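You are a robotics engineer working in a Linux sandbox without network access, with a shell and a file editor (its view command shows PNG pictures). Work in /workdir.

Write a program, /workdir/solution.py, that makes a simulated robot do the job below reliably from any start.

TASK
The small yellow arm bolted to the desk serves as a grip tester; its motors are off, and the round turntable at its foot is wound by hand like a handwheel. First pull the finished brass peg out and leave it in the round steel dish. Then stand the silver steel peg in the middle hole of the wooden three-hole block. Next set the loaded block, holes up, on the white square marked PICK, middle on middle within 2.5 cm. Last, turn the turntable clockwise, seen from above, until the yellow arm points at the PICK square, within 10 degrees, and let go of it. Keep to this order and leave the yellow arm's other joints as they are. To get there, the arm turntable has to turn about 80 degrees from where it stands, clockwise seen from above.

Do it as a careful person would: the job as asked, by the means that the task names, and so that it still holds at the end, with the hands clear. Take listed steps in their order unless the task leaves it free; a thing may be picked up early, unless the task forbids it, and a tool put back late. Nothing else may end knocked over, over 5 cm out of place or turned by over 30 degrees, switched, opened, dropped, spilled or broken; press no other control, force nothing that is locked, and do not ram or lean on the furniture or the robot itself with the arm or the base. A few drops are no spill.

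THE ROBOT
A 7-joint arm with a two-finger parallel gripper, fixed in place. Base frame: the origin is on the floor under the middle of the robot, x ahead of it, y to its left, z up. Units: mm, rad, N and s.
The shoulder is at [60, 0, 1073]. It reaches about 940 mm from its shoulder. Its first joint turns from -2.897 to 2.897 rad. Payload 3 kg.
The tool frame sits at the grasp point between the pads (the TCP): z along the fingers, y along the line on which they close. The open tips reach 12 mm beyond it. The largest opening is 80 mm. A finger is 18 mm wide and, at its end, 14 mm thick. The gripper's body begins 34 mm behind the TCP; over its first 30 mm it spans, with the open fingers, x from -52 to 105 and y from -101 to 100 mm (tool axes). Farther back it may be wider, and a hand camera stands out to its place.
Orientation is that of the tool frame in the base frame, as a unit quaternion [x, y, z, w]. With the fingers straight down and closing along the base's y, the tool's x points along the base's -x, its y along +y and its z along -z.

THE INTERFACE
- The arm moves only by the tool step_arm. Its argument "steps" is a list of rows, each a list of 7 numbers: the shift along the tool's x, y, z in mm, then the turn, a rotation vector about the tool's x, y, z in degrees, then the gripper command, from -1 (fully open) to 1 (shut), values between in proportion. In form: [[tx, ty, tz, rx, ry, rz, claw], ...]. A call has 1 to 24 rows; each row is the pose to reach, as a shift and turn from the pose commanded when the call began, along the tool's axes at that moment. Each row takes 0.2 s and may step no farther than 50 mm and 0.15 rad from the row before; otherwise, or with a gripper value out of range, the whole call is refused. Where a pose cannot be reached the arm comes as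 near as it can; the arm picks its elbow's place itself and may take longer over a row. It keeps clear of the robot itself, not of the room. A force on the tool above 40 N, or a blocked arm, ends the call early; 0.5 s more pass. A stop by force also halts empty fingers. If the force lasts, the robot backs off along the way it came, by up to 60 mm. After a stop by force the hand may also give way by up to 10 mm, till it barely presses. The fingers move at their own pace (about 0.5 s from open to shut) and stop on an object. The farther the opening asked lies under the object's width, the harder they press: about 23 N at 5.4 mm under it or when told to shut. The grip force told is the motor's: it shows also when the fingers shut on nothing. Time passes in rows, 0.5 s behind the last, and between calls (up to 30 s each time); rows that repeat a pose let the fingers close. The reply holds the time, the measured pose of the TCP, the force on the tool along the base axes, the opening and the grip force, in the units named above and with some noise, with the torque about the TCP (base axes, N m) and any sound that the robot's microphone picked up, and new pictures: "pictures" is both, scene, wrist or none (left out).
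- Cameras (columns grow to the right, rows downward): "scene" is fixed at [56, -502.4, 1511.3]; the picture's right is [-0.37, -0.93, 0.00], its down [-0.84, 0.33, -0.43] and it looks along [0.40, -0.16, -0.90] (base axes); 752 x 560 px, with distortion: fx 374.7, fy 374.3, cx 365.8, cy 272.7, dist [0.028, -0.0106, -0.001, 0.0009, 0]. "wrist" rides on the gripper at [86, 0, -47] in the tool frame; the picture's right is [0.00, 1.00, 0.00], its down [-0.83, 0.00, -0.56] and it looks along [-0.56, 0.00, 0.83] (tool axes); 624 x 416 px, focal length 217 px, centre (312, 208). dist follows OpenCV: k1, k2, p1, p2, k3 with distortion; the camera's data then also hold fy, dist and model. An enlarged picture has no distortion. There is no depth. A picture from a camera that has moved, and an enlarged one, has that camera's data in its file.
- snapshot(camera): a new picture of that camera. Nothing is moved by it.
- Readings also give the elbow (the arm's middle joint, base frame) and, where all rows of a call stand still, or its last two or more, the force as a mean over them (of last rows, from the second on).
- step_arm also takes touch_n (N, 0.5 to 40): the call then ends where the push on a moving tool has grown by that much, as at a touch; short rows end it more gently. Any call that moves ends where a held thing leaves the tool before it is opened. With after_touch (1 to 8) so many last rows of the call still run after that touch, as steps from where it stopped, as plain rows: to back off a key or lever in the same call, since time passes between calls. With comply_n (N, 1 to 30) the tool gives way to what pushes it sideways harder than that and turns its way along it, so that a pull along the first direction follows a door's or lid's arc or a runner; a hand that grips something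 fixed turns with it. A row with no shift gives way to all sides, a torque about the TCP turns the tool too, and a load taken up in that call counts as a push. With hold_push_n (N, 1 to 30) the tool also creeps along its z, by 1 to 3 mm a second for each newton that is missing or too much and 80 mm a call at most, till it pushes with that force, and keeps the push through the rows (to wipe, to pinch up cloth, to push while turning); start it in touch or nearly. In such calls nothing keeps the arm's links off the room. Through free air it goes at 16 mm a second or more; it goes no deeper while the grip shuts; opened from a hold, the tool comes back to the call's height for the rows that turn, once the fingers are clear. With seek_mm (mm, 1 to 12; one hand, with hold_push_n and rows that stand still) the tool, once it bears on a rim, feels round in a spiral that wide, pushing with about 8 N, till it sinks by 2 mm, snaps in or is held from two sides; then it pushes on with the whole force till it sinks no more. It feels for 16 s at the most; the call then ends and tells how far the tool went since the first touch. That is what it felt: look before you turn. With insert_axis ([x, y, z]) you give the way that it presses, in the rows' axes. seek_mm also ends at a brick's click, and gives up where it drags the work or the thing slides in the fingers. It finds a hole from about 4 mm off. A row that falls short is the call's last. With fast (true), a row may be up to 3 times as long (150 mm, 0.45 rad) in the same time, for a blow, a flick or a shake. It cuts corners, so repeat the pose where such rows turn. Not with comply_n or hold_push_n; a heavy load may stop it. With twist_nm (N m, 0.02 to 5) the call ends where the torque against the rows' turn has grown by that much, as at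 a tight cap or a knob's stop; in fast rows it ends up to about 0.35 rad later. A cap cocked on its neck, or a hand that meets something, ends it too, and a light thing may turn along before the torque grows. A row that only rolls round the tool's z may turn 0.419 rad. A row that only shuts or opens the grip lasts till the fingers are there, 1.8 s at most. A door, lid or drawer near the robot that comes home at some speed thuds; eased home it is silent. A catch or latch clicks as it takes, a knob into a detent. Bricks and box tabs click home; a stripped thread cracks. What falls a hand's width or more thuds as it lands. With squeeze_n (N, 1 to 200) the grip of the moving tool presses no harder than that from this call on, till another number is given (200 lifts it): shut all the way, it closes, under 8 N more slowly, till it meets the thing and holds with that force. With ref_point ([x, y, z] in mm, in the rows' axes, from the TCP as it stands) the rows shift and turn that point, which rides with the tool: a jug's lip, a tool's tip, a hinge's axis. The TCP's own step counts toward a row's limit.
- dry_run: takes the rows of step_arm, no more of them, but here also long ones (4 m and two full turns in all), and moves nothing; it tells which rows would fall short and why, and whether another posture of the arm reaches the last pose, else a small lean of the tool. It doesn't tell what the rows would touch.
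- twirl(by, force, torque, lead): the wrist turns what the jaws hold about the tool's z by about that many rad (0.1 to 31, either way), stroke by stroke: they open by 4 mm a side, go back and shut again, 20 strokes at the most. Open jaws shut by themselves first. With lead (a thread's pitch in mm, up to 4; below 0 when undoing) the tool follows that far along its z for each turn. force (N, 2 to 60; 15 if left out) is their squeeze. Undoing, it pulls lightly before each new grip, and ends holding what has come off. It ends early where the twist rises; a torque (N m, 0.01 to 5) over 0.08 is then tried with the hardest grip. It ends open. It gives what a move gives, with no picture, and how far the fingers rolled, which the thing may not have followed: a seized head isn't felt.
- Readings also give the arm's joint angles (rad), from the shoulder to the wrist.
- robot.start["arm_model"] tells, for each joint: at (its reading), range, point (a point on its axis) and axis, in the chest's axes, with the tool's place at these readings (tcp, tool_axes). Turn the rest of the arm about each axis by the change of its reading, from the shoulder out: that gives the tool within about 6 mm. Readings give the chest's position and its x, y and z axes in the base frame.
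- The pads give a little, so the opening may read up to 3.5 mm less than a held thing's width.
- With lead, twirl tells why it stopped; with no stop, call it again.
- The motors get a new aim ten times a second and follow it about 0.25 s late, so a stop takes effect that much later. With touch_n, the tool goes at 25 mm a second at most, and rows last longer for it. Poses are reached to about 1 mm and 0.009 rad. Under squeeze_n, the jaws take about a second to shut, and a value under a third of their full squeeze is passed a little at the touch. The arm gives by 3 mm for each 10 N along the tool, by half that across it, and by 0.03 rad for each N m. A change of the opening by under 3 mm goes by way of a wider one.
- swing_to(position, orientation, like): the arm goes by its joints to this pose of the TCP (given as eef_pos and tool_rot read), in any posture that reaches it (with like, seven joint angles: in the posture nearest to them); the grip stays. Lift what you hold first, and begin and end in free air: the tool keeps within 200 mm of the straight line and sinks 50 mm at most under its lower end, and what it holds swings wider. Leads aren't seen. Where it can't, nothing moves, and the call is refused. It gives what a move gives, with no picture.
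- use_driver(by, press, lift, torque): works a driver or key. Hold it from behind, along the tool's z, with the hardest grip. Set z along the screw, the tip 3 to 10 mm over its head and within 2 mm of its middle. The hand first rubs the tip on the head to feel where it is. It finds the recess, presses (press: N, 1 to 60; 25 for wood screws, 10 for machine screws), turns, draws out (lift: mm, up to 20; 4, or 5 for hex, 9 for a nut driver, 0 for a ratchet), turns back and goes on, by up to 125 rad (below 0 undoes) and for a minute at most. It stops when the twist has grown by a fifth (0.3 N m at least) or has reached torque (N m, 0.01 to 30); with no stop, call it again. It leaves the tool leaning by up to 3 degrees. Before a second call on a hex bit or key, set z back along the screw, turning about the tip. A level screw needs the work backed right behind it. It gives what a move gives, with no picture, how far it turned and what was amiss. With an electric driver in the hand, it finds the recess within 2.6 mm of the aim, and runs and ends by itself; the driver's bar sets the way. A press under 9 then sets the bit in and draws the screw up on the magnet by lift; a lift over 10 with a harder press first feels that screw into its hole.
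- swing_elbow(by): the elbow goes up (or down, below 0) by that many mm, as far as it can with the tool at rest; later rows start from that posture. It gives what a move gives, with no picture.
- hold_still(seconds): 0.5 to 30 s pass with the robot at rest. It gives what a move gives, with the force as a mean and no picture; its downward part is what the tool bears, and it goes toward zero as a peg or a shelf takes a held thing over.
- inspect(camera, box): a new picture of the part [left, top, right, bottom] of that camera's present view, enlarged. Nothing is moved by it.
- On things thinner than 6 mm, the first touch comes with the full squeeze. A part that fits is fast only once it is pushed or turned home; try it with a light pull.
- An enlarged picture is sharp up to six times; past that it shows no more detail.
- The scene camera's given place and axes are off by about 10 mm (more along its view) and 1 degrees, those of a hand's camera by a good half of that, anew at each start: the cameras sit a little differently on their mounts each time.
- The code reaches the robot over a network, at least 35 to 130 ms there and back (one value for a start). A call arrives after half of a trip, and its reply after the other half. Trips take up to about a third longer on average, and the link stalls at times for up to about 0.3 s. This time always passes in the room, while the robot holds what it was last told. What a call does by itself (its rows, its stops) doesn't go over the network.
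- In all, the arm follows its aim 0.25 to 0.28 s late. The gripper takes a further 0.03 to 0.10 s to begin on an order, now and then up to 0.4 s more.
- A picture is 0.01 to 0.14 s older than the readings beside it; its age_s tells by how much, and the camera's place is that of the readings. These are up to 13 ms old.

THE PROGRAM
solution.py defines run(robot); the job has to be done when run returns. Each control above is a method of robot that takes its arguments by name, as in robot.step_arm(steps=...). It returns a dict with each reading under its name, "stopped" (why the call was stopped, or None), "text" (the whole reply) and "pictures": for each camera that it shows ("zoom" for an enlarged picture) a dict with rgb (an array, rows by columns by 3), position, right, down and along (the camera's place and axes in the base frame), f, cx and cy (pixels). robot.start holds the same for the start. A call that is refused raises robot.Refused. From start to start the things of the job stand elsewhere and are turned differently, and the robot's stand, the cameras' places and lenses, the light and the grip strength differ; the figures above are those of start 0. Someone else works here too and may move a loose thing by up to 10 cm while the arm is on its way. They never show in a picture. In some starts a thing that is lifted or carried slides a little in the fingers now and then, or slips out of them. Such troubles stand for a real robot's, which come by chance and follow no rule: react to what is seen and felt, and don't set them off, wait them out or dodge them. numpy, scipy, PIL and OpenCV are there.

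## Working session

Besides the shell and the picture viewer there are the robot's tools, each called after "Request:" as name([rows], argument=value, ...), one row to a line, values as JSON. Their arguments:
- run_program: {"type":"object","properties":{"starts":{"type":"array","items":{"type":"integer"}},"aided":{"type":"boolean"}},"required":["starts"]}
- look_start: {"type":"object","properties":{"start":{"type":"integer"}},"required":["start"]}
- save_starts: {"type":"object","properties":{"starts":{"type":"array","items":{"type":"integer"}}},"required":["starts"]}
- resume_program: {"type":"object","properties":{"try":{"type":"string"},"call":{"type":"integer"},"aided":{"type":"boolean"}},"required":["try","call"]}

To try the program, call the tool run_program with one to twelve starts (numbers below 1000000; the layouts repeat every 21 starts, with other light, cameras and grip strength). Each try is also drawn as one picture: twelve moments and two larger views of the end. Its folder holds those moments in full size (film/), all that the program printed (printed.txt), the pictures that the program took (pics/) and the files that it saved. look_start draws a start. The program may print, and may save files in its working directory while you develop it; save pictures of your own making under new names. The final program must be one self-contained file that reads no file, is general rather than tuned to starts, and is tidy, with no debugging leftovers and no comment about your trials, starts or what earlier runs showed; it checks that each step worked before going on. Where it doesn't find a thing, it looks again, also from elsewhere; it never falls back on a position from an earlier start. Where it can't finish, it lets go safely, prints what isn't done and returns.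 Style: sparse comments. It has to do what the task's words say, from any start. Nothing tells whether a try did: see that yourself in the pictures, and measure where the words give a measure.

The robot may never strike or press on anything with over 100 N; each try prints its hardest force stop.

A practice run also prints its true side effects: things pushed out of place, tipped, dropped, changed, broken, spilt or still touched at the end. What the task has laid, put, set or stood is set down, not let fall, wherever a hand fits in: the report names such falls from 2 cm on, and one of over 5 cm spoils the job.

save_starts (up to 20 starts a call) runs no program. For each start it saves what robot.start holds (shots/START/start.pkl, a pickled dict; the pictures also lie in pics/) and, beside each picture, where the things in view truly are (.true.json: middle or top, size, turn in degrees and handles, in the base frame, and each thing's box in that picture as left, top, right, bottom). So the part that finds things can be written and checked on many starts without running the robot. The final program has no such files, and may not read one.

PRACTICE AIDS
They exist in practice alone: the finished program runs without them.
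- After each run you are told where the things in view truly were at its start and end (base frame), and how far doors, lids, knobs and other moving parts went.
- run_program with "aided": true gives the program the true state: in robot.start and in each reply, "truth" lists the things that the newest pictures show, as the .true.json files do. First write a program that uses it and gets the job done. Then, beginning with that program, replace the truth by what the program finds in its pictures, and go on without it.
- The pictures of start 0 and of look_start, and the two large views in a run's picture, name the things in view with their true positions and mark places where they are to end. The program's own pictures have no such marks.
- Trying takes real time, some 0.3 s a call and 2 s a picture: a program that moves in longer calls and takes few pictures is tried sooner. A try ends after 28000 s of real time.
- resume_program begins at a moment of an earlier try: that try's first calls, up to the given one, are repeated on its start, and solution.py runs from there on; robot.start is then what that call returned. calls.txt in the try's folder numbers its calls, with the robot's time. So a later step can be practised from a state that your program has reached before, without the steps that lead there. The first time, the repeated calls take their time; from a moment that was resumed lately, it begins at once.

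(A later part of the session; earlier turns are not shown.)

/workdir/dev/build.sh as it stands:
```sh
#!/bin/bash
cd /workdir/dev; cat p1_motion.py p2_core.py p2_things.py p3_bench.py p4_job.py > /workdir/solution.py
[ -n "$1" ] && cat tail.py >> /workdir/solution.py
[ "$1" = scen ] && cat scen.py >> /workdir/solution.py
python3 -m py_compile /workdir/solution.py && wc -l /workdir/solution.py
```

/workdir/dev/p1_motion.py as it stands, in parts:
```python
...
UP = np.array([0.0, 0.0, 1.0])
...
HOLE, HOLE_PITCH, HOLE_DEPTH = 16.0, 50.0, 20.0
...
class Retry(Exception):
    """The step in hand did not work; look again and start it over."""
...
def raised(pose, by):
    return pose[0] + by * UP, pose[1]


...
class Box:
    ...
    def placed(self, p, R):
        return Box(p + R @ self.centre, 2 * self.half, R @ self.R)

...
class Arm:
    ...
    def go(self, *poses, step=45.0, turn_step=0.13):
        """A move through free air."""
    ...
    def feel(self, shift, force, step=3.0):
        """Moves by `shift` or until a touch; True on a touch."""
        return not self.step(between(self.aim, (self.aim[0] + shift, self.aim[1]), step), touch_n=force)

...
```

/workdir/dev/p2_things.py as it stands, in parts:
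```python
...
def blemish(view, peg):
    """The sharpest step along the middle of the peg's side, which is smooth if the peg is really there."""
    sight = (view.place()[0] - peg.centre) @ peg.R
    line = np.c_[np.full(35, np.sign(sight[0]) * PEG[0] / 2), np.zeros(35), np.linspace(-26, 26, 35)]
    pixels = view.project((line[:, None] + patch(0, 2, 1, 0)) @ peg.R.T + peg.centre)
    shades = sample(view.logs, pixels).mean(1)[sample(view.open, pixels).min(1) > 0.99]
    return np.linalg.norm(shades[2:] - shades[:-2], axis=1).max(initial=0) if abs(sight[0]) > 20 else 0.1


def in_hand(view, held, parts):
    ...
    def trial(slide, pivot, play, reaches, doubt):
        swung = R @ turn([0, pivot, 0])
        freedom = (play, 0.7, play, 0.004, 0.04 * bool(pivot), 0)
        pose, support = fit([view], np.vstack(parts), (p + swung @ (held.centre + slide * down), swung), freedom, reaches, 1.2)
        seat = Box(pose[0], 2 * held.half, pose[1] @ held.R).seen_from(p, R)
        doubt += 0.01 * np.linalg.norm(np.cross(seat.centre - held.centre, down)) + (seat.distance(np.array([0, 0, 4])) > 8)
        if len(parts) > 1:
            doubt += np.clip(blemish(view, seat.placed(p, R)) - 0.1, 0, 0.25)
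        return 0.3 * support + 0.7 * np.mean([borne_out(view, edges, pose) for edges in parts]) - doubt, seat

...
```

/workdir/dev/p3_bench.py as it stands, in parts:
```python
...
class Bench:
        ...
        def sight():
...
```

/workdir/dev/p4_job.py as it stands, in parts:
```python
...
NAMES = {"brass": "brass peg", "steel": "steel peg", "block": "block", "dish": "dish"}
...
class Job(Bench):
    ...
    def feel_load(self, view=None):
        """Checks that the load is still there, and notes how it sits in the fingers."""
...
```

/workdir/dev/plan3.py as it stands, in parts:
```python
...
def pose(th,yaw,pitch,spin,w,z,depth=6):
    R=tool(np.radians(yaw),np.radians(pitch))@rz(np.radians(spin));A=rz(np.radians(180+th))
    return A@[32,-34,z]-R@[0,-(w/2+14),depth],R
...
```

```bash
cd /workdir; cat dev/p4_job.py; cat dev/t28.py; cat dev/scen.py
```

```text
# ---------------------------------------------------------------- the job

NAMES = {"brass": "brass peg", "steel": "steel peg", "block": "block", "dish": "dish"}

# Two stations on the way to the turntable, each for the yellow arm 0, 40 and 80 degrees short of PICK:
# place from its axis (away from PICK, left, up), heading and lean of the fingers.
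STATIONS = ([(-230, 170, 230, -45, 35), (-250, 130, 220, -52, 28), (-265, 60, 205, -55, 25)],
            [(-110, 140, 150, -36, 70), (-150, 110, 160, -45, 74), (-170, 40, 160, -47, 76)])

# Ways to press with the shut fingers: their lean, and where along the tool's x they touch.
FINGERTIP = ((0, 0), (0, 7), (0, -7), (20, 9), (-20, -9))


def levelled(R, held, axis):
    """The tool's orientation after the least turn that makes this axis of the held box vertical, the fingers downward."""
    direction = R @ held.R[:, axis] * (-1 if held.R[2, axis] > 0 else 1)
    normal = np.cross(direction, UP)
    return turn(normal * np.arctan2(np.linalg.norm(normal), direction[2]) / max(np.linalg.norm(normal), 1e-9)) @ R


def resting(held, R, spot, floor):
    """The tool pose that has the held box's middle over the spot and its lowest corner on the floor."""
    box = held.placed(np.zeros(3), R)
    return at(spot - box.centre, floor - box.foot()), R


class Job(Bench):
    def room(self, pose, opening, points):
        boxes = HAND + fingers(opening)
        return min([clearance(pose, HAND, points)] + [clearance(raised(pose, h), boxes, points, False) for h in (0, 15, 35)])

    def feel_load(self, view=None):
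        """Checks that the load is still there, and notes how it sits in the fingers."""
        if self.arm.width < 2 * self.held.half[1] - 5:
            raise Retry(f"the {NAMES[self.holding]} has left the fingers")
        view = view or self.eye.zoom(self.held.placed(*self.arm.pose).grown(8))
        support, held = in_hand(view, self.held, rims_before_fingers(self.held) if self.holding == "block" else PEG_PARTS)
        if support > 0.45 and np.abs(held.corners() - self.held.corners()).max() > 2.5:
            self.held = held

    def drag(self, name, grasps):
        """Draws a fallen peg under the shut fingertips to where there is room to take it."""
        arm, peg, points = self.arm, self.things[name], self.obstacles(name)
        flat = Thing(LYING[name], at(peg.centre, 0), peg.yaw)
        low = points[(points[:, 2] < DESK + 40) & (np.linalg.norm(points - peg.centre, axis=1) < 180)] * [1, 1, 0]
        ends, touches = [], []
        for direction, length in itertools.product(np.arange(12) * np.pi / 6, (45, 90)):
            shift = rz(direction) @ [length, 0, 0]
            gaps = [flat.distance(low - s * shift).min(initial=40) for s in np.linspace(0, 1, 12)]
            if min(gaps) > min(gaps[0] - 1, 5) and self.desk.grown(-60).distance(peg.centre + shift) < 0:
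                moved = Thing(LYING[name], at(peg.centre + shift, DESK + PEG[0] / 2), peg.yaw)
                ends.append((min([999] + [option[0] for option in grasps(moved, points)]) + length / 9 - gaps[-1] / 2, shift))
        for quarter, along, (lean, x), y in itertools.product(np.arange(0, 4, 0.5), (0, 20, -20), FINGERTIP, (0, 11, -11)):
            R = tool(peg.yaw + quarter * np.pi / 2, lean * DEG)
            pose = peg.centre + along * peg.R[:, 2] + 8 * UP - R @ [x, y, 12], R
            if within_reach(*pose):
                touches.append((abs(lean) + abs(x) + abs(y) + abs(along), pose))
        touches.sort(key=lambda touch: touch[0] + crowding(self.room(touch[1], 0, points)))
        options = [(cost + awkward + crowding(min(self.room((p + s * shift, R), 0, points) for s in (0, 0.5, 1))), (p, R), shift)
                   for cost, shift in sorted(ends, key=lambda end: end[0])[:4]
                   for awkward, (p, R) in touches[:25] if within_reach(p + shift, R)]
        arm.grip(0)
        _, pose, shift = self.choose(options, 25)
        self.travel(raised(pose, 25))
        self.failures.append(pose)
        if arm.feel(-33 * UP, 3) and arm.p[2] < pose[0][2] + 8:
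            arm.step(between(arm.aim, (arm.aim[0] + shift, arm.aim[1]), 5), hold_push_n=4)
            self.things[name] = Thing(LYING[name], at(peg.centre + arm.p - pose[0], DESK + PEG[0] / 2), peg.yaw)
        arm.aim = arm.pose
        arm.go(raised(arm.aim, 70), step=15)

    def take(self, name, grasps):
        """Picks up a thing that has just been examined. `grasps` gives (cost, pose, opening) options for it as it stands."""
        arm, thing, hover = self.arm, self.things[name], 62 if name == "block" else 34
        for attempt in range(5):
            options = grasps(thing, self.obstacles(name))
            if attempt < 2 and self.fallen(name) and min(map(self.cost, options), default=np.inf) > 100:
                self.drag(name, grasps)
                thing = self.examine(name)
                continue
            _, pose, opening = self.choose(options, hover)
            arm.set_opening(opening)
            self.travel((pose[0] + hover * UP, tool(tilt_and_heading(*pose)[1])))
            self.glance()
            planned, thing = thing, self.things[name] if self.measure(name) else self.examine(name)
            twist = wrap(thing.yaw - planned.yaw, thing.model.period)
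            shift, rise = apart(thing.centre, planned.centre), abs(thing.R[2, 2] - planned.R[2, 2])
            if apart(arm.p, pose[0]) < 5 and shift < 6 and abs(twist) < 0.3 and rise < 0.3:
                break
        else:
            raise Retry(f"the {NAMES[name]} does not stay put")
        pose = thing.centre + rz(twist) @ (pose[0] - planned.centre), rz(twist) @ pose[1]
        above = raised(pose, 26 if name == "block" else hover)
        arm.go(above, step=20)
        arm.settle(above, 0.6, 2)
        self.failures.append(pose)
        if arm.feel((pose[0][2] - arm.p[2]) * UP, 4, 5):
            raise Retry(f"the fingers met something on the way to the {NAMES[name]}")
        arm.grip(0)
        if abs(arm.width - 2 * thing.half[1] + 0.5) > 3.5:
            raise Retry(f"the fingers did not get hold of the {NAMES[name]}")
        self.failures.pop()
        held = thing.seen_from(*arm.pose)
        square_on = np.cross(held.R[:, np.abs(held.R[1]).argmax()], [0, 1, 0]) * np.sign(held.R[1, np.abs(held.R[1]).argmax()])
        self.holding, self.held = name, Box(held.centre * [1, 0, 1], 2 * held.half, turn(square_on) @ held.R)
        arm.go(raised(arm.aim, HOLE_DEPTH + 16 if self.hole_of(name) is not None else 22), step=8)
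        self.feel_load()

    def bring(self, target, places, hover):
        """Carries the load over its place, looks again, and returns the option (cost, pose, ...) that sets it down."""
        for _ in range(5):
            planned, held = self.things.get(target), self.held
            option = self.choose(places(self.obstacles()), hover)
            self.travel(raised(option[1], hover))
            self.feel_load()
            self.glance()
            if target and not self.measure(target):
                self.examine(target)
            elif np.abs(held.corners() - self.held.corners()).max() < 5 and (not target or (
                    apart(planned.centre, self.things[target].centre) < 6 and
                    abs(wrap(planned.yaw - self.things[target].yaw, planned.model.period or 0.1)) < 0.15)):
                return option
        raise Retry("the place to set down at does not stay put")

    def put(self, pose, opening, floor=DESK):
        """Lowers the load till it touches, lets go and rises."""
        arm = self.arm
        arm.go(raised(pose, min(10, arm.p[2] - pose[0][2])), step=10)
        if not arm.feel((pose[0][2] - 10 - arm.p[2]) * UP, 3, 2):
            raise Retry(f"the {NAMES[self.holding]} found nothing to rest on")
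        if arm.p[2] > pose[0][2] + 8:
            self.failures.append(pose)
            raise Retry(f"the {NAMES[self.holding]} met something on the way down")
        self.let_go(opening, floor)

    def let_go(self, opening, floor):
        arm, name = self.arm, self.holding
        box = self.held.placed(*arm.pose)
        if name == "block":
            before = self.things["block"]
            after = Thing(before.model, at(box.centre, before.centre[2]), azimuth(box.R[:, 0]))
            for peg in METALS:
                if self.hole_of(peg) is not None:
                    self.things[peg] = Thing(UPRIGHT[peg], at(after.centre + after.R @ HOLES[self.hole_of(peg)],
                                                              self.things[peg].centre[2]), after.yaw)
            self.things[name] = after
        elif abs(box.R[2, 2]) > 0.97:
            self.things[name] = Thing(UPRIGHT[name], at(box.centre, floor + PEG[2] / 2), azimuth(box.R[:, 0]))
        else:
            self.things[name] = Thing(LYING[name], at(box.centre, floor + PEG[0] / 2), azimuth(box.R[:, 2]))
        self.guesses.pop(name, None)
        arm.grip(opening)
        self.holding = None
        top = max(self.things[key].top() for key in (name, "steel") if key in self.things and
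                  apart(self.things[key].centre, box.centre) < 80)
        back = -arm.R[:, 2] * 30 if arm.R[2, 2] > -0.6 else np.zeros(3)
        arm.go((arm.aim[0] + back, arm.aim[1]), (at(arm.aim[0] + back, max(top + 30, arm.p[2] + 30)), arm.aim[1]), step=15)

    def peg_grasps(self, holds):
        """`holds` are the ways to take a standing peg, best first: the height over its middle, and the fingers' lean."""
        def grasps(peg, points):
            if peg.model in UPRIGHT.values():
                poses = [(12 * rank, (peg.centre + height * UP, tool(peg.yaw + k * np.pi / 2, lean * DEG)))
                         for k in range(4) for rank, (height, lean) in enumerate(holds)]
            else:
                poses = [(abs(shift), (peg.centre + shift * peg.R[:, 2] + 8 * UP, tool(peg.yaw + k * np.pi)))
                         for k in range(2) for shift in (0, -12, 12, -20, 20)]
            return [(cost + crowding(self.room(pose, opening, points)) + (32 - opening), pose, opening)
                    for cost, pose in poses for opening in (32, 24) if within_reach(*pose)]
        return grasps

    def set_down(self, axis=None):
        """Leaves the load on a free spot of the desk nearby, with this axis of it upright."""
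        opening = 2 * self.held.half[1] + 16

        def places(points):
            upright = axis if axis is not None else 2 if self.holding == "block" else np.abs(self.arm.R[2] @ self.held.R).argmax()
            level, options = levelled(self.arm.R, self.held, upright), []
            spots = grid(self.arm.p, 200, 200, 25, DESK).reshape(-1, 3)
            free = np.array([np.linalg.norm(points[:, :2] - spot[:2], axis=1).min() for spot in spots])
            costs = 0.05 * np.linalg.norm(spots - self.arm.p, axis=1) + np.maximum(0, self.held.half.max() + 45 - free)
            costs += 999 * (self.desk.grown(-90).distance(spots) > 0) + 30 * (np.linalg.norm(spots - self.pick.centre, axis=1) < 110)
            for index, heading in itertools.product(np.argsort(costs)[:10], np.arange(12) * np.pi / 6):
                pose = resting(self.held, rz(heading) @ level, spots[index], DESK)
                if within_reach(*pose):
                    gap = min(self.room(pose, opening, points), clearance(pose, [self.held], points, False))
                    options.append((costs[index] + crowding(gap), pose))
            return options

        self.put(self.bring(None, places, 24)[1], opening)

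    # The brass peg

    def brass_in_dish(self):
        return self.in_dish("brass")

    def move_brass(self):
        def places(points):
            options = []
            for heading, lean in itertools.product(np.arange(24) * np.pi / 12, (-28, -20, -10, 0, 15, 30)):
                pose = resting(self.held, tool(heading, lean * DEG), self.things["dish"].centre, DISH_FLOOR)
                box = self.held.placed(*pose)
                fall = 0 if abs(box.R[2, 2]) > 0.995 else box.centre[2] - DISH_FLOOR - PEG[0] / 2
                if within_reach(*pose) and fall < 19:
                    options.append((crowding(self.room(pose, 26, points)) + 3 * max(0, fall - 12) + 30 * (fall == 0), pose))
            return options

        if "dish" not in self.things:
            self.examine("dish")
        self.examine("brass")
        if self.brass_in_dish():
            return
        self.take("brass", self.peg_grasps(((20, 36), (20, 30), (20, 20))))
        self.put(self.bring("dish", places, 42)[1], 26, DISH_FLOOR)
        self.examine("brass")

    # The steel peg

    def steel_in_block(self):
        return self.hole_of("steel") == 0

    def stand_steel_up(self):
        def grasps(peg, points):
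            poses = [(abs(lean - 18) + (18 - shift), (peg.centre - rz(heading) @ [shift, 0, 0] + 8.5 * UP, tool(heading, lean * DEG)))
                     for heading in (peg.yaw, peg.yaw + np.pi) for lean in (24, 18, 12) for shift in (18, 14)]
            return [(cost + crowding(self.room(pose, opening, points)) + (32 - opening), pose, opening)
                    for cost, pose in poses for opening in (32, 24) if within_reach(*pose)]

        self.take("steel", grasps)
        self.set_down(2)

    def over_hole(self, R):
        """The pose nearest to R that has the peg upright and square, its foot at the mouth of the middle hole."""
        block = self.things["block"]
        R = levelled(R, self.held, 2)
        R = rz(wrap(block.yaw - azimuth(R @ self.held.R[:, 0]), np.pi / 2)) @ R
        return resting(self.held, R, block.centre, BLOCK_TOP)

    def move_steel(self):
        def places(points):
            poses = [self.over_hole(rz(k * np.pi / 2) @ self.arm.R) for k in range(4)]
            return [(crowding(self.room(raised(pose, -HOLE_DEPTH), 30, points)), pose) for pose in poses if within_reach(*pose)]

        arm = self.arm
        if "block" not in self.things:
            self.examine("block")
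        if self.examine("steel").model is LYING["steel"]:
            return self.stand_steel_up()
        if self.steel_in_block():
            return
        leaning = self.fallen("steel")
        self.take("steel", self.peg_grasps(((7, 0), (14, 0), (14, -20), (14, 20), (20, -25), (20, 25))))
        if leaning or self.held.centre[2] > PEG[2] / 2 - 5:
            return self.set_down()
        pose = self.bring("block", places, 24)[1]
        for nudge in (0, 0, 0.8, -0.8, 1.8, -1.8):
            arm.go(raised(self.over_hole(pose[1]), 8), step=10)
            view = self.eye.zoom(self.things["block"], self.held.placed(*arm.pose))
            self.feel_load(view)
            self.held = by_its_foot(view, self.held)
            if not self.measure("block", view):
                raise Retry("the block is not where it was")
            pose = self.over_hole(pose[1])
            arm.settle((pose[0] + nudge * pose[1][:, 0] + 4 * UP, pose[1]), 0.3)
            if not arm.feel((pose[0][2] - 9 - arm.p[2]) * UP, 3, 1.5):
                break
            self.held = Box(self.held.centre + (pose[0][2] - arm.p[2]) * arm.R[2], PEG, self.held.R)
        else:
            raise Retry("the steel peg does not find the hole")
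        arm.feel((pose[0][2] - HOLE_DEPTH - 6 - arm.p[2]) * UP, 4, 2)
        self.let_go(30, BLOCK_TOP - HOLE_DEPTH)
        self.examine("steel")

    # The block

    def block_on_pick(self):
        return "block" in self.things and apart(self.things["block"].centre, self.pick.centre) < 12

    def move_block(self):
        def grasps(block, points):
            options = []
            for heading, shift, opening in itertools.product((block.yaw, block.yaw + np.pi), (38, 44, 52, 62, -38), (72, 66, 60)):
                pose = at(block.centre + rz(heading) @ [shift, 0, 0], DESK + 17), tool(heading)
                if within_reach(*pose):
                    options.append((crowding(self.room(pose, opening, points)) + (72 - opening + abs(shift)) / 2, pose, opening))
            return options

        def places(points):
            level, options = levelled(self.arm.R, self.held, 2), []
            for heading in np.arange(24) * np.pi / 12:
                pose = resting(self.held, rz(heading) @ level, self.pick.centre, DESK)
                if within_reach(*pose):
                    gap = min(self.room(pose, 66, points), clearance(pose, [self.held], points, False))
                    options.append((crowding(gap) + 7 * abs(wrap(heading)), pose))
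            return options

        self.examine("block")
        if self.block_on_pick():
            return
        self.take("block", grasps)
        self.put(self.bring(None, places, 20)[1], 66)
        self.examine("block")
        if not self.measure("steel"):
            self.examine("steel")

    # The turntable

    def aim_error(self):
        """How far the yellow arm has still to turn clockwise."""
        return wrap(self.heading - azimuth(self.pick.centre - self.things["foot plate"].centre))

    def arm_at_pick(self):
        return self.heading is not None and abs(self.aim_error()) < 7.5 * DEG

    def stroke(self, angle, lead=0.0, off=0.0):
        """The pose in which the shut fingers bear on the turntable's near cheek, `angle` short of the goal.

        `lead` takes them off its edge, `off` away from its side."""
        axis = at(self.things["foot plate"].centre, 0)
        away = azimuth(axis - self.pick.centre)
        yaw, spin, depth = (np.interp(angle / DEG, (2, 25, 45, 60, 80), values) for values in (
            (-47, -44, -37, -28, -12), (158, 162, 173, 180, 180), (5, 3.5, 2, 1, 0)))
        R = tool(away + yaw * DEG, 76 * DEG) @ rz(spin * DEG)
        return axis + rz(away + np.pi + angle) @ [32 + lead, -34 - off, DESK + 86 + off / 3] - R @ [0, -14, depth], R

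    def way_in(self, angle):
        """From above the desk to the turntable's side, behind the yellow arm."""
        axis = at(self.things["foot plate"].centre, DESK)
        away, way = azimuth(axis - self.pick.centre), []
        for station in STATIONS:
            *place, yaw, lean = (np.interp(angle / DEG, (0, 40, 80), values) for values in np.transpose(station))
            way.append((axis + rz(away) @ place, tool(away + yaw * DEG, lean * DEG) @ rz(np.pi)))
        return way + [self.stroke(angle, 8, 32)]

    def wind(self):
        arm, angle = self.arm, self.aim_error()
        if not 0 < angle < 100 * DEG:
            raise Retry("the yellow arm does not stand where it can be wound from")
        way = self.way_in(angle)
        arm.set_opening(0)
        self.travel(way[0])
        arm.go(way[1])
        if abs(arm.joints[2]) > 1.5 or arm.joints[4] > -0.8 or arm.joints[5] < 0.4:
            arm.go(way[0])
            self.unwind()
            raise Retry("the elbow would not clear the desk")
        arm.go(way[2])
        if not arm.feel(self.stroke(angle, 8)[0] - arm.p, 5, 5):
            for angle in np.r_[np.arange(angle + 4 * DEG, 4 * DEG, -6 * DEG), DEG, DEG]:
                if not arm.step(between(arm.aim, arm.offset(self.stroke(angle)), 2.5, 0.05)) or np.linalg.norm(arm.force) > 30:
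                    break
            arm.step(between(arm.aim, (arm.p + self.stroke(angle, 8)[0] - self.stroke(angle)[0], arm.R), 3))
        self.heading += angle - self.aim_error()
        way = self.way_in(angle)
        arm.step(between(arm.aim, way[2], 10))
        arm.go(*way[1::-1], step=25)
        self.survey()

    # The whole

    def steps(self):
        return [("the brass peg is not in the dish", self.brass_in_dish, self.move_brass),
                ("the steel peg is not in the middle hole", self.steel_in_block, self.move_steel),
                ("the block is not on the PICK square", self.block_on_pick, self.move_block),
                ("the yellow arm does not point at the PICK square", self.arm_at_pick, self.wind)]

    def free_hand(self):
        arm = self.arm
        if self.holding and arm.width > 2 * self.held.half[1] - 5:
            arm.step(between(arm.aim, raised(arm.aim, 15), 8))
            return self.set_down()
        if self.holding:
            self.lose(self.holding, arm.p)
            self.holding = None
        arm.grip(min(80, max(arm.width + 14, 40 * (1 - arm.claw))))
        arm.step(between(arm.aim, raised(arm.aim, max(0, DESK + 110 - arm.p[2])), 15))

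    def do(self):
        troubled = False
        for _ in range(20):
            try:
                if troubled:
                    self.free_hand()
                if not self.ready:
                    self.begin()
                elif troubled:
                    self.survey()
                troubled = False
                step = next((act for _, done, act in self.steps() if not done()), None)
                if step is None:
                    return
                if not self.arm.plain():
                    self.unwind()
                step()
            except (Retry, self.arm.robot.Refused) as trouble:
                print(f"Looking again: {trouble}.")
                troubled = True
        raise GiveUp("too many attempts")


def run(robot):
    job = Job(robot)
    try:
        job.do()
        print("Done.")
    except (GiveUp, Retry, robot.Refused) as trouble:
        print(f"Stopped: {trouble}.")
        try:
            job.free_hand()
        except (GiveUp, Retry, robot.Refused):
            job.arm.feel(-150 * UP, 3)
            job.arm.grip(80)
            job.arm.step(between(job.arm.aim, raised(job.arm.aim, 80), 15))
        print("Not done: " + "; ".join(text for text, done, _ in job.steps() if not done()) + ".")
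exec(open('dev/t25.py').read().split("if __name__")[0])
C=pickle.load(open('/tmp/hand.pkl','rb'))
if len(sys.argv)>1: exec(open(sys.argv[1]).read())
rng=np.random.default_rng(int(os.environ.get("SEED",0))); t0=time.time()
for mode in ('real','shifted'):
  errs=[]
  for c in C:
    L,lens=get(c['run']); v=mk(c["e"],lens,None); c0=c['c0']; R0=c['R0']
    if mode=='shifted':
        if np.abs(c0-c['true']).max()>3: continue
        down=v.pose[1].T@-UP*[1,0,1]; c0=c0-rng.uniform(3,22)*down+rng.uniform(-1,1)*np.array([3,0,1]); R0=turn([0,rng.uniform(-.05,.05),0])@R0
    s,h=in_hand(v,Box(c0,PEG,R0),PEG_PARTS)
    if s<=0.45: h=Box(c0,PEG,R0)
    tilt=np.degrees(np.arccos(min(1,abs(h.placed(*v.pose).R[2,2])))); T=min(c['tilt'],180-c['tilt'])
    e=np.abs(h.centre-c['true']).max(); errs.append((e,abs(tilt-T)))
    if e>3 or abs(tilt-T)>5: print(mode,c['run'],c['call'],c['name'],'%.2f'%s,'prior',c0-c['true'],'err',h.centre-c['true'],'tilt %.0f/%.0f'%(tilt,T))
  errs=np.array(errs); print(mode,len(errs),'median',np.median(errs,0),'>3:',(errs[:,0]>3).sum(),'>6:',(errs[:,0]>6).sum(),'tilt>5',(errs[:,1]>5).sum(),'%.0fs'%(time.time()-t0))

# ======== scenarios
EEF={0:(338,-348),1:(306,377),2:(489,-181),3:(352,-166),4:(347,340),5:(502,221),6:(398,62),7:(403,389),8:(414,253),9:(436,302),10:(367,358),11:(330,452),12:(438,18),13:(84,-387),14:(428,-39),15:(436,-186),16:(341,-345),17:(380,-40),18:(363,322),19:(387,136),20:(262,372)}
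SCEN={7:('steel','block',42,0),9:('steel','block',25,0.5),10:('brass','dish',30,0),11:('steel','stop',0,0),12:('brass','block',45,0.3),14:('steel','along',0,0)}
_bring=Job.bring
def bring(j,*a):
    lay=min(EEF,key=lambda k:apart(EEF[k],SPY.start['eef_pos'])); sc=SCEN.get(lay)
    if sc and sc[0]==j.holding:
        del SCEN[lay]; name,kind,d,skew=sc; arm=j.arm; opts=[]; lift=2
        if kind in('block','along'):
            b=j.things['block']
            for s in(-1,1):
                n=b.R[:,1]*s
                if kind=='block': opts.append((b.centre+n*(25+d)+b.R[:,0]*20,rz(skew)@-n))
                else: opts+=[(b.centre+n*37-b.R[:,0]*35*k,b.R[:,0]*k) for k in(-1,1)]; lift=12
        elif kind=='dish':
            b=j.things['dish']; opts=[(b.centre+rz(k)@[59+d,0,0],rz(k)@[-1,0,0]) for k in np.arange(12)*np.pi/6]
        else:
            b=j.things['stop button']; lift=25
            opts=[(b.centre+rz(b.yaw+k*np.pi/2)@[52,-35*s,0],rz(b.yaw+k*np.pi/2)@[0,s,0]) for k in range(4) for s in(-1,1)]
        P=j.obstacles(); O=[]
        for spot,dirn in opts:
            for k in(0,np.pi):
                R=levelled(arm.R,j.held,2); R=rz(azimuth(dirn)+k-azimuth(np.cross(R[:,1],UP)))@R; R=turn(np.cross(UP,dirn)*24*DEG)@R
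                pose=resting(j.held,R,spot+12*dirn,DESK+lift)
                if within_reach(*pose): O.append((crowding(j.room(pose,30,P))+max(0,30-np.linalg.norm(P[:,:2]-spot[:2],axis=1).min())/9,pose))
        pose=j.choose(O,30)[1]; j.travel(raised(pose,30)); arm.feel(-30*UP,4); arm.grip(34); arm.go(raised(arm.aim,60)); arm.grip(0); SPY.snapshot(camera='scene')
        log('SCENARIO',sc,SPY.T[TN[name]]); raise Retry('scenario')
    return _bring(j,*a)
Job.bring=bring
```

```bash
cd /workdir; cat > /tmp/e.py <<'EOF'
import sys
sys.path.insert(0,'dev'); from sub import sub
sub('dev/p2_things.py',[("if abs(sight[0]) > 20 else 0.1","if abs(sight[0]) > 20 else 0.0"),
("np.clip(blemish(view, seat.placed(p, R)) - 0.1, 0, 0.25)","np.clip(blemish(view, seat.placed(p, R)) - 0.2, 0, 0.25)")])
sub('dev/p4_job.py',[("""        if not arm.feel((pose[0][2] - 10 - arm.p[2]) * UP, 3, 2):
            raise Retry(f"the {NAMES[self.holding]} found nothing to rest on")
""","""        if not arm.feel((pose[0][2] - 10 - arm.p[2]) * UP, 3, 2):
            self.feel_load()
            if not arm.feel(-30 * UP, 3, 2):
                raise Retry(f"the {NAMES[self.holding]} found nothing to rest on")
"""),
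("""        arm.feel((pose[0][2] - HOLE_DEPTH - 6 - arm.p[2]) * UP, 4, 2)
        self.let_go""","""        if not arm.feel((pose[0][2] - HOLE_DEPTH - 8 - arm.p[2]) * UP, 4, 2):
            arm.go(raised(arm.aim, HOLE_DEPTH + 20), step=10)
            self.feel_load()
            raise Retry("the steel peg did not reach the floor of the hole")
        self.let_go""")])
EOF
python3 /tmp/e.py; dev/build.sh dev; nproc; (SEED=0 timeout 570 python3 dev/t28.py > /tmp/t28_0.txt 2>&1 &) ; sleep 5; cat dev/t25.py | head -40
```

```text
1668 /workdir/solution.py
2
exec(open('dev/h.py').read())
import pickle
TN={'brass':'brass peg','steel':'steel peg'}
CASES=[('015_start9',110,'steel'),('015_start9',121,'steel'),('015_start9',126,'steel'),('015_start9',131,'steel'),('015_start14',144,'steel'),('015_start10',75,'brass'),('015_start10',80,'brass'),('015_start10',101,'brass')]
P=pickle.load(open('/tmp/prep.pkl','rb')) if os.path.exists('/tmp/prep.pkl') else {}
def get(d):
    if d not in P:
        L,lens,*_=prep2('runs/'+d); P[d]=(L,lens.mount,lens.offset,lens.desk); pickle.dump(P,open('/tmp/prep.pkl','wb'))
    L,*a=P[d]; lens=Lens(); lens.mount,lens.offset,lens.desk=a; return L,lens
if __name__=='__main__':
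  ims=[]
  for d,c,n in CASES:
    L,lens=get(d); e=[e for e in L if e['call']==c][0]; v=mk(e,lens,2.5); t=e['truth'][TN[n]]; C=np.array(t['centre'])
    floor=DISH_FLOOR if C[2]==778 else DESK
    print(d,c,t['tilt'],t['yaw'],C); im=None
    for k,m in enumerate([UPRIGHT[n],LYING[n]]+LEANING[n]):
        for g in m.search([v],C,floor,25,2):
            r=g.refined([v]); print('    ',k,'%.2f'%g.score,g.centre-C,'%.0f'%(g.yaw/DEG),'-> %.2f col %.2f'%(r.score,r.likeness(v)[0]),r.centre-C,'yaw %.0f tilt %.0f foot %.0f'%(r.yaw/DEG,np.degrees(np.arccos(r.R[2,2])),r.foot()-floor))
            if im is None or r.score>best: best=r.score; im=draw(v,m.edges,(r.centre,r.R))
    ims.append(im)
  sheet(ims,'/tmp/a.png',4,460)
```

```bash
sleep 500; cat /tmp/t28_0.txt
```

```text
(no output)
```

```bash
sleep 75; cat /tmp/t28_0.txt; ps aux | grep t28 | head
```

```text
real 016_start11 82 steel peg 0.63 prior [ -7.04   0.1  -20.79] err [-3.96  0.11  3.08] tilt 6/5
real 016_start19 52 brass peg 0.50 prior [ -9.37   0.45 -12.51] err [-3.39  0.23  2.81] tilt 72/56
real 179 median [0.59 0.18] >3: 2 >6: 0 tilt>5 1 180s
shifted 013_start21 85 steel peg 0.62 prior [  1.68  -0.09 -14.27] err [0.17 0.24 4.87] tilt 0/0
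shifted 015_start14 172 steel peg 0.79 prior [18.91 -0.04 -6.7 ] err [-3.66 -0.17  1.01] tilt 1/0
shifted 015_start14 216 steel peg 0.76 prior [ -0.33  -0.34 -18.6 ] err [-3.69  0.33  2.22] tilt 2/0
shifted 015_start9 275 steel peg 0.73 prior [ 3.42  0.62 -9.09] err [3.59 0.67 4.85] tilt 6/0
shifted 016_start18 49 brass peg 0.86 prior [-1.48 -0.01 -4.48] err [ 3.35  0.23 -0.73] tilt 2/0
shifted 016_start7 234 steel peg 0.71 prior [ 16.52   0.5  -13.5 ] err [ 3.07  0.37 -2.48] tilt 22/24
shifted 017_start45 85 steel peg 0.67 prior [  2.45  -0.   -11.02] err [ 1.01 -0.04  8.35] tilt 1/0
shifted 017_start45 155 steel peg 0.81 prior [ -1.74  -0.16 -22.39] err [-3.78  0.59  2.38] tilt 2/0
shifted 168 median [0.92 1.39] >3: 8 >6: 1 tilt>5 1 568s
agent     6255  0.0  0.0   4320  2640 ?        S    00:39   0:00 grep t28
```

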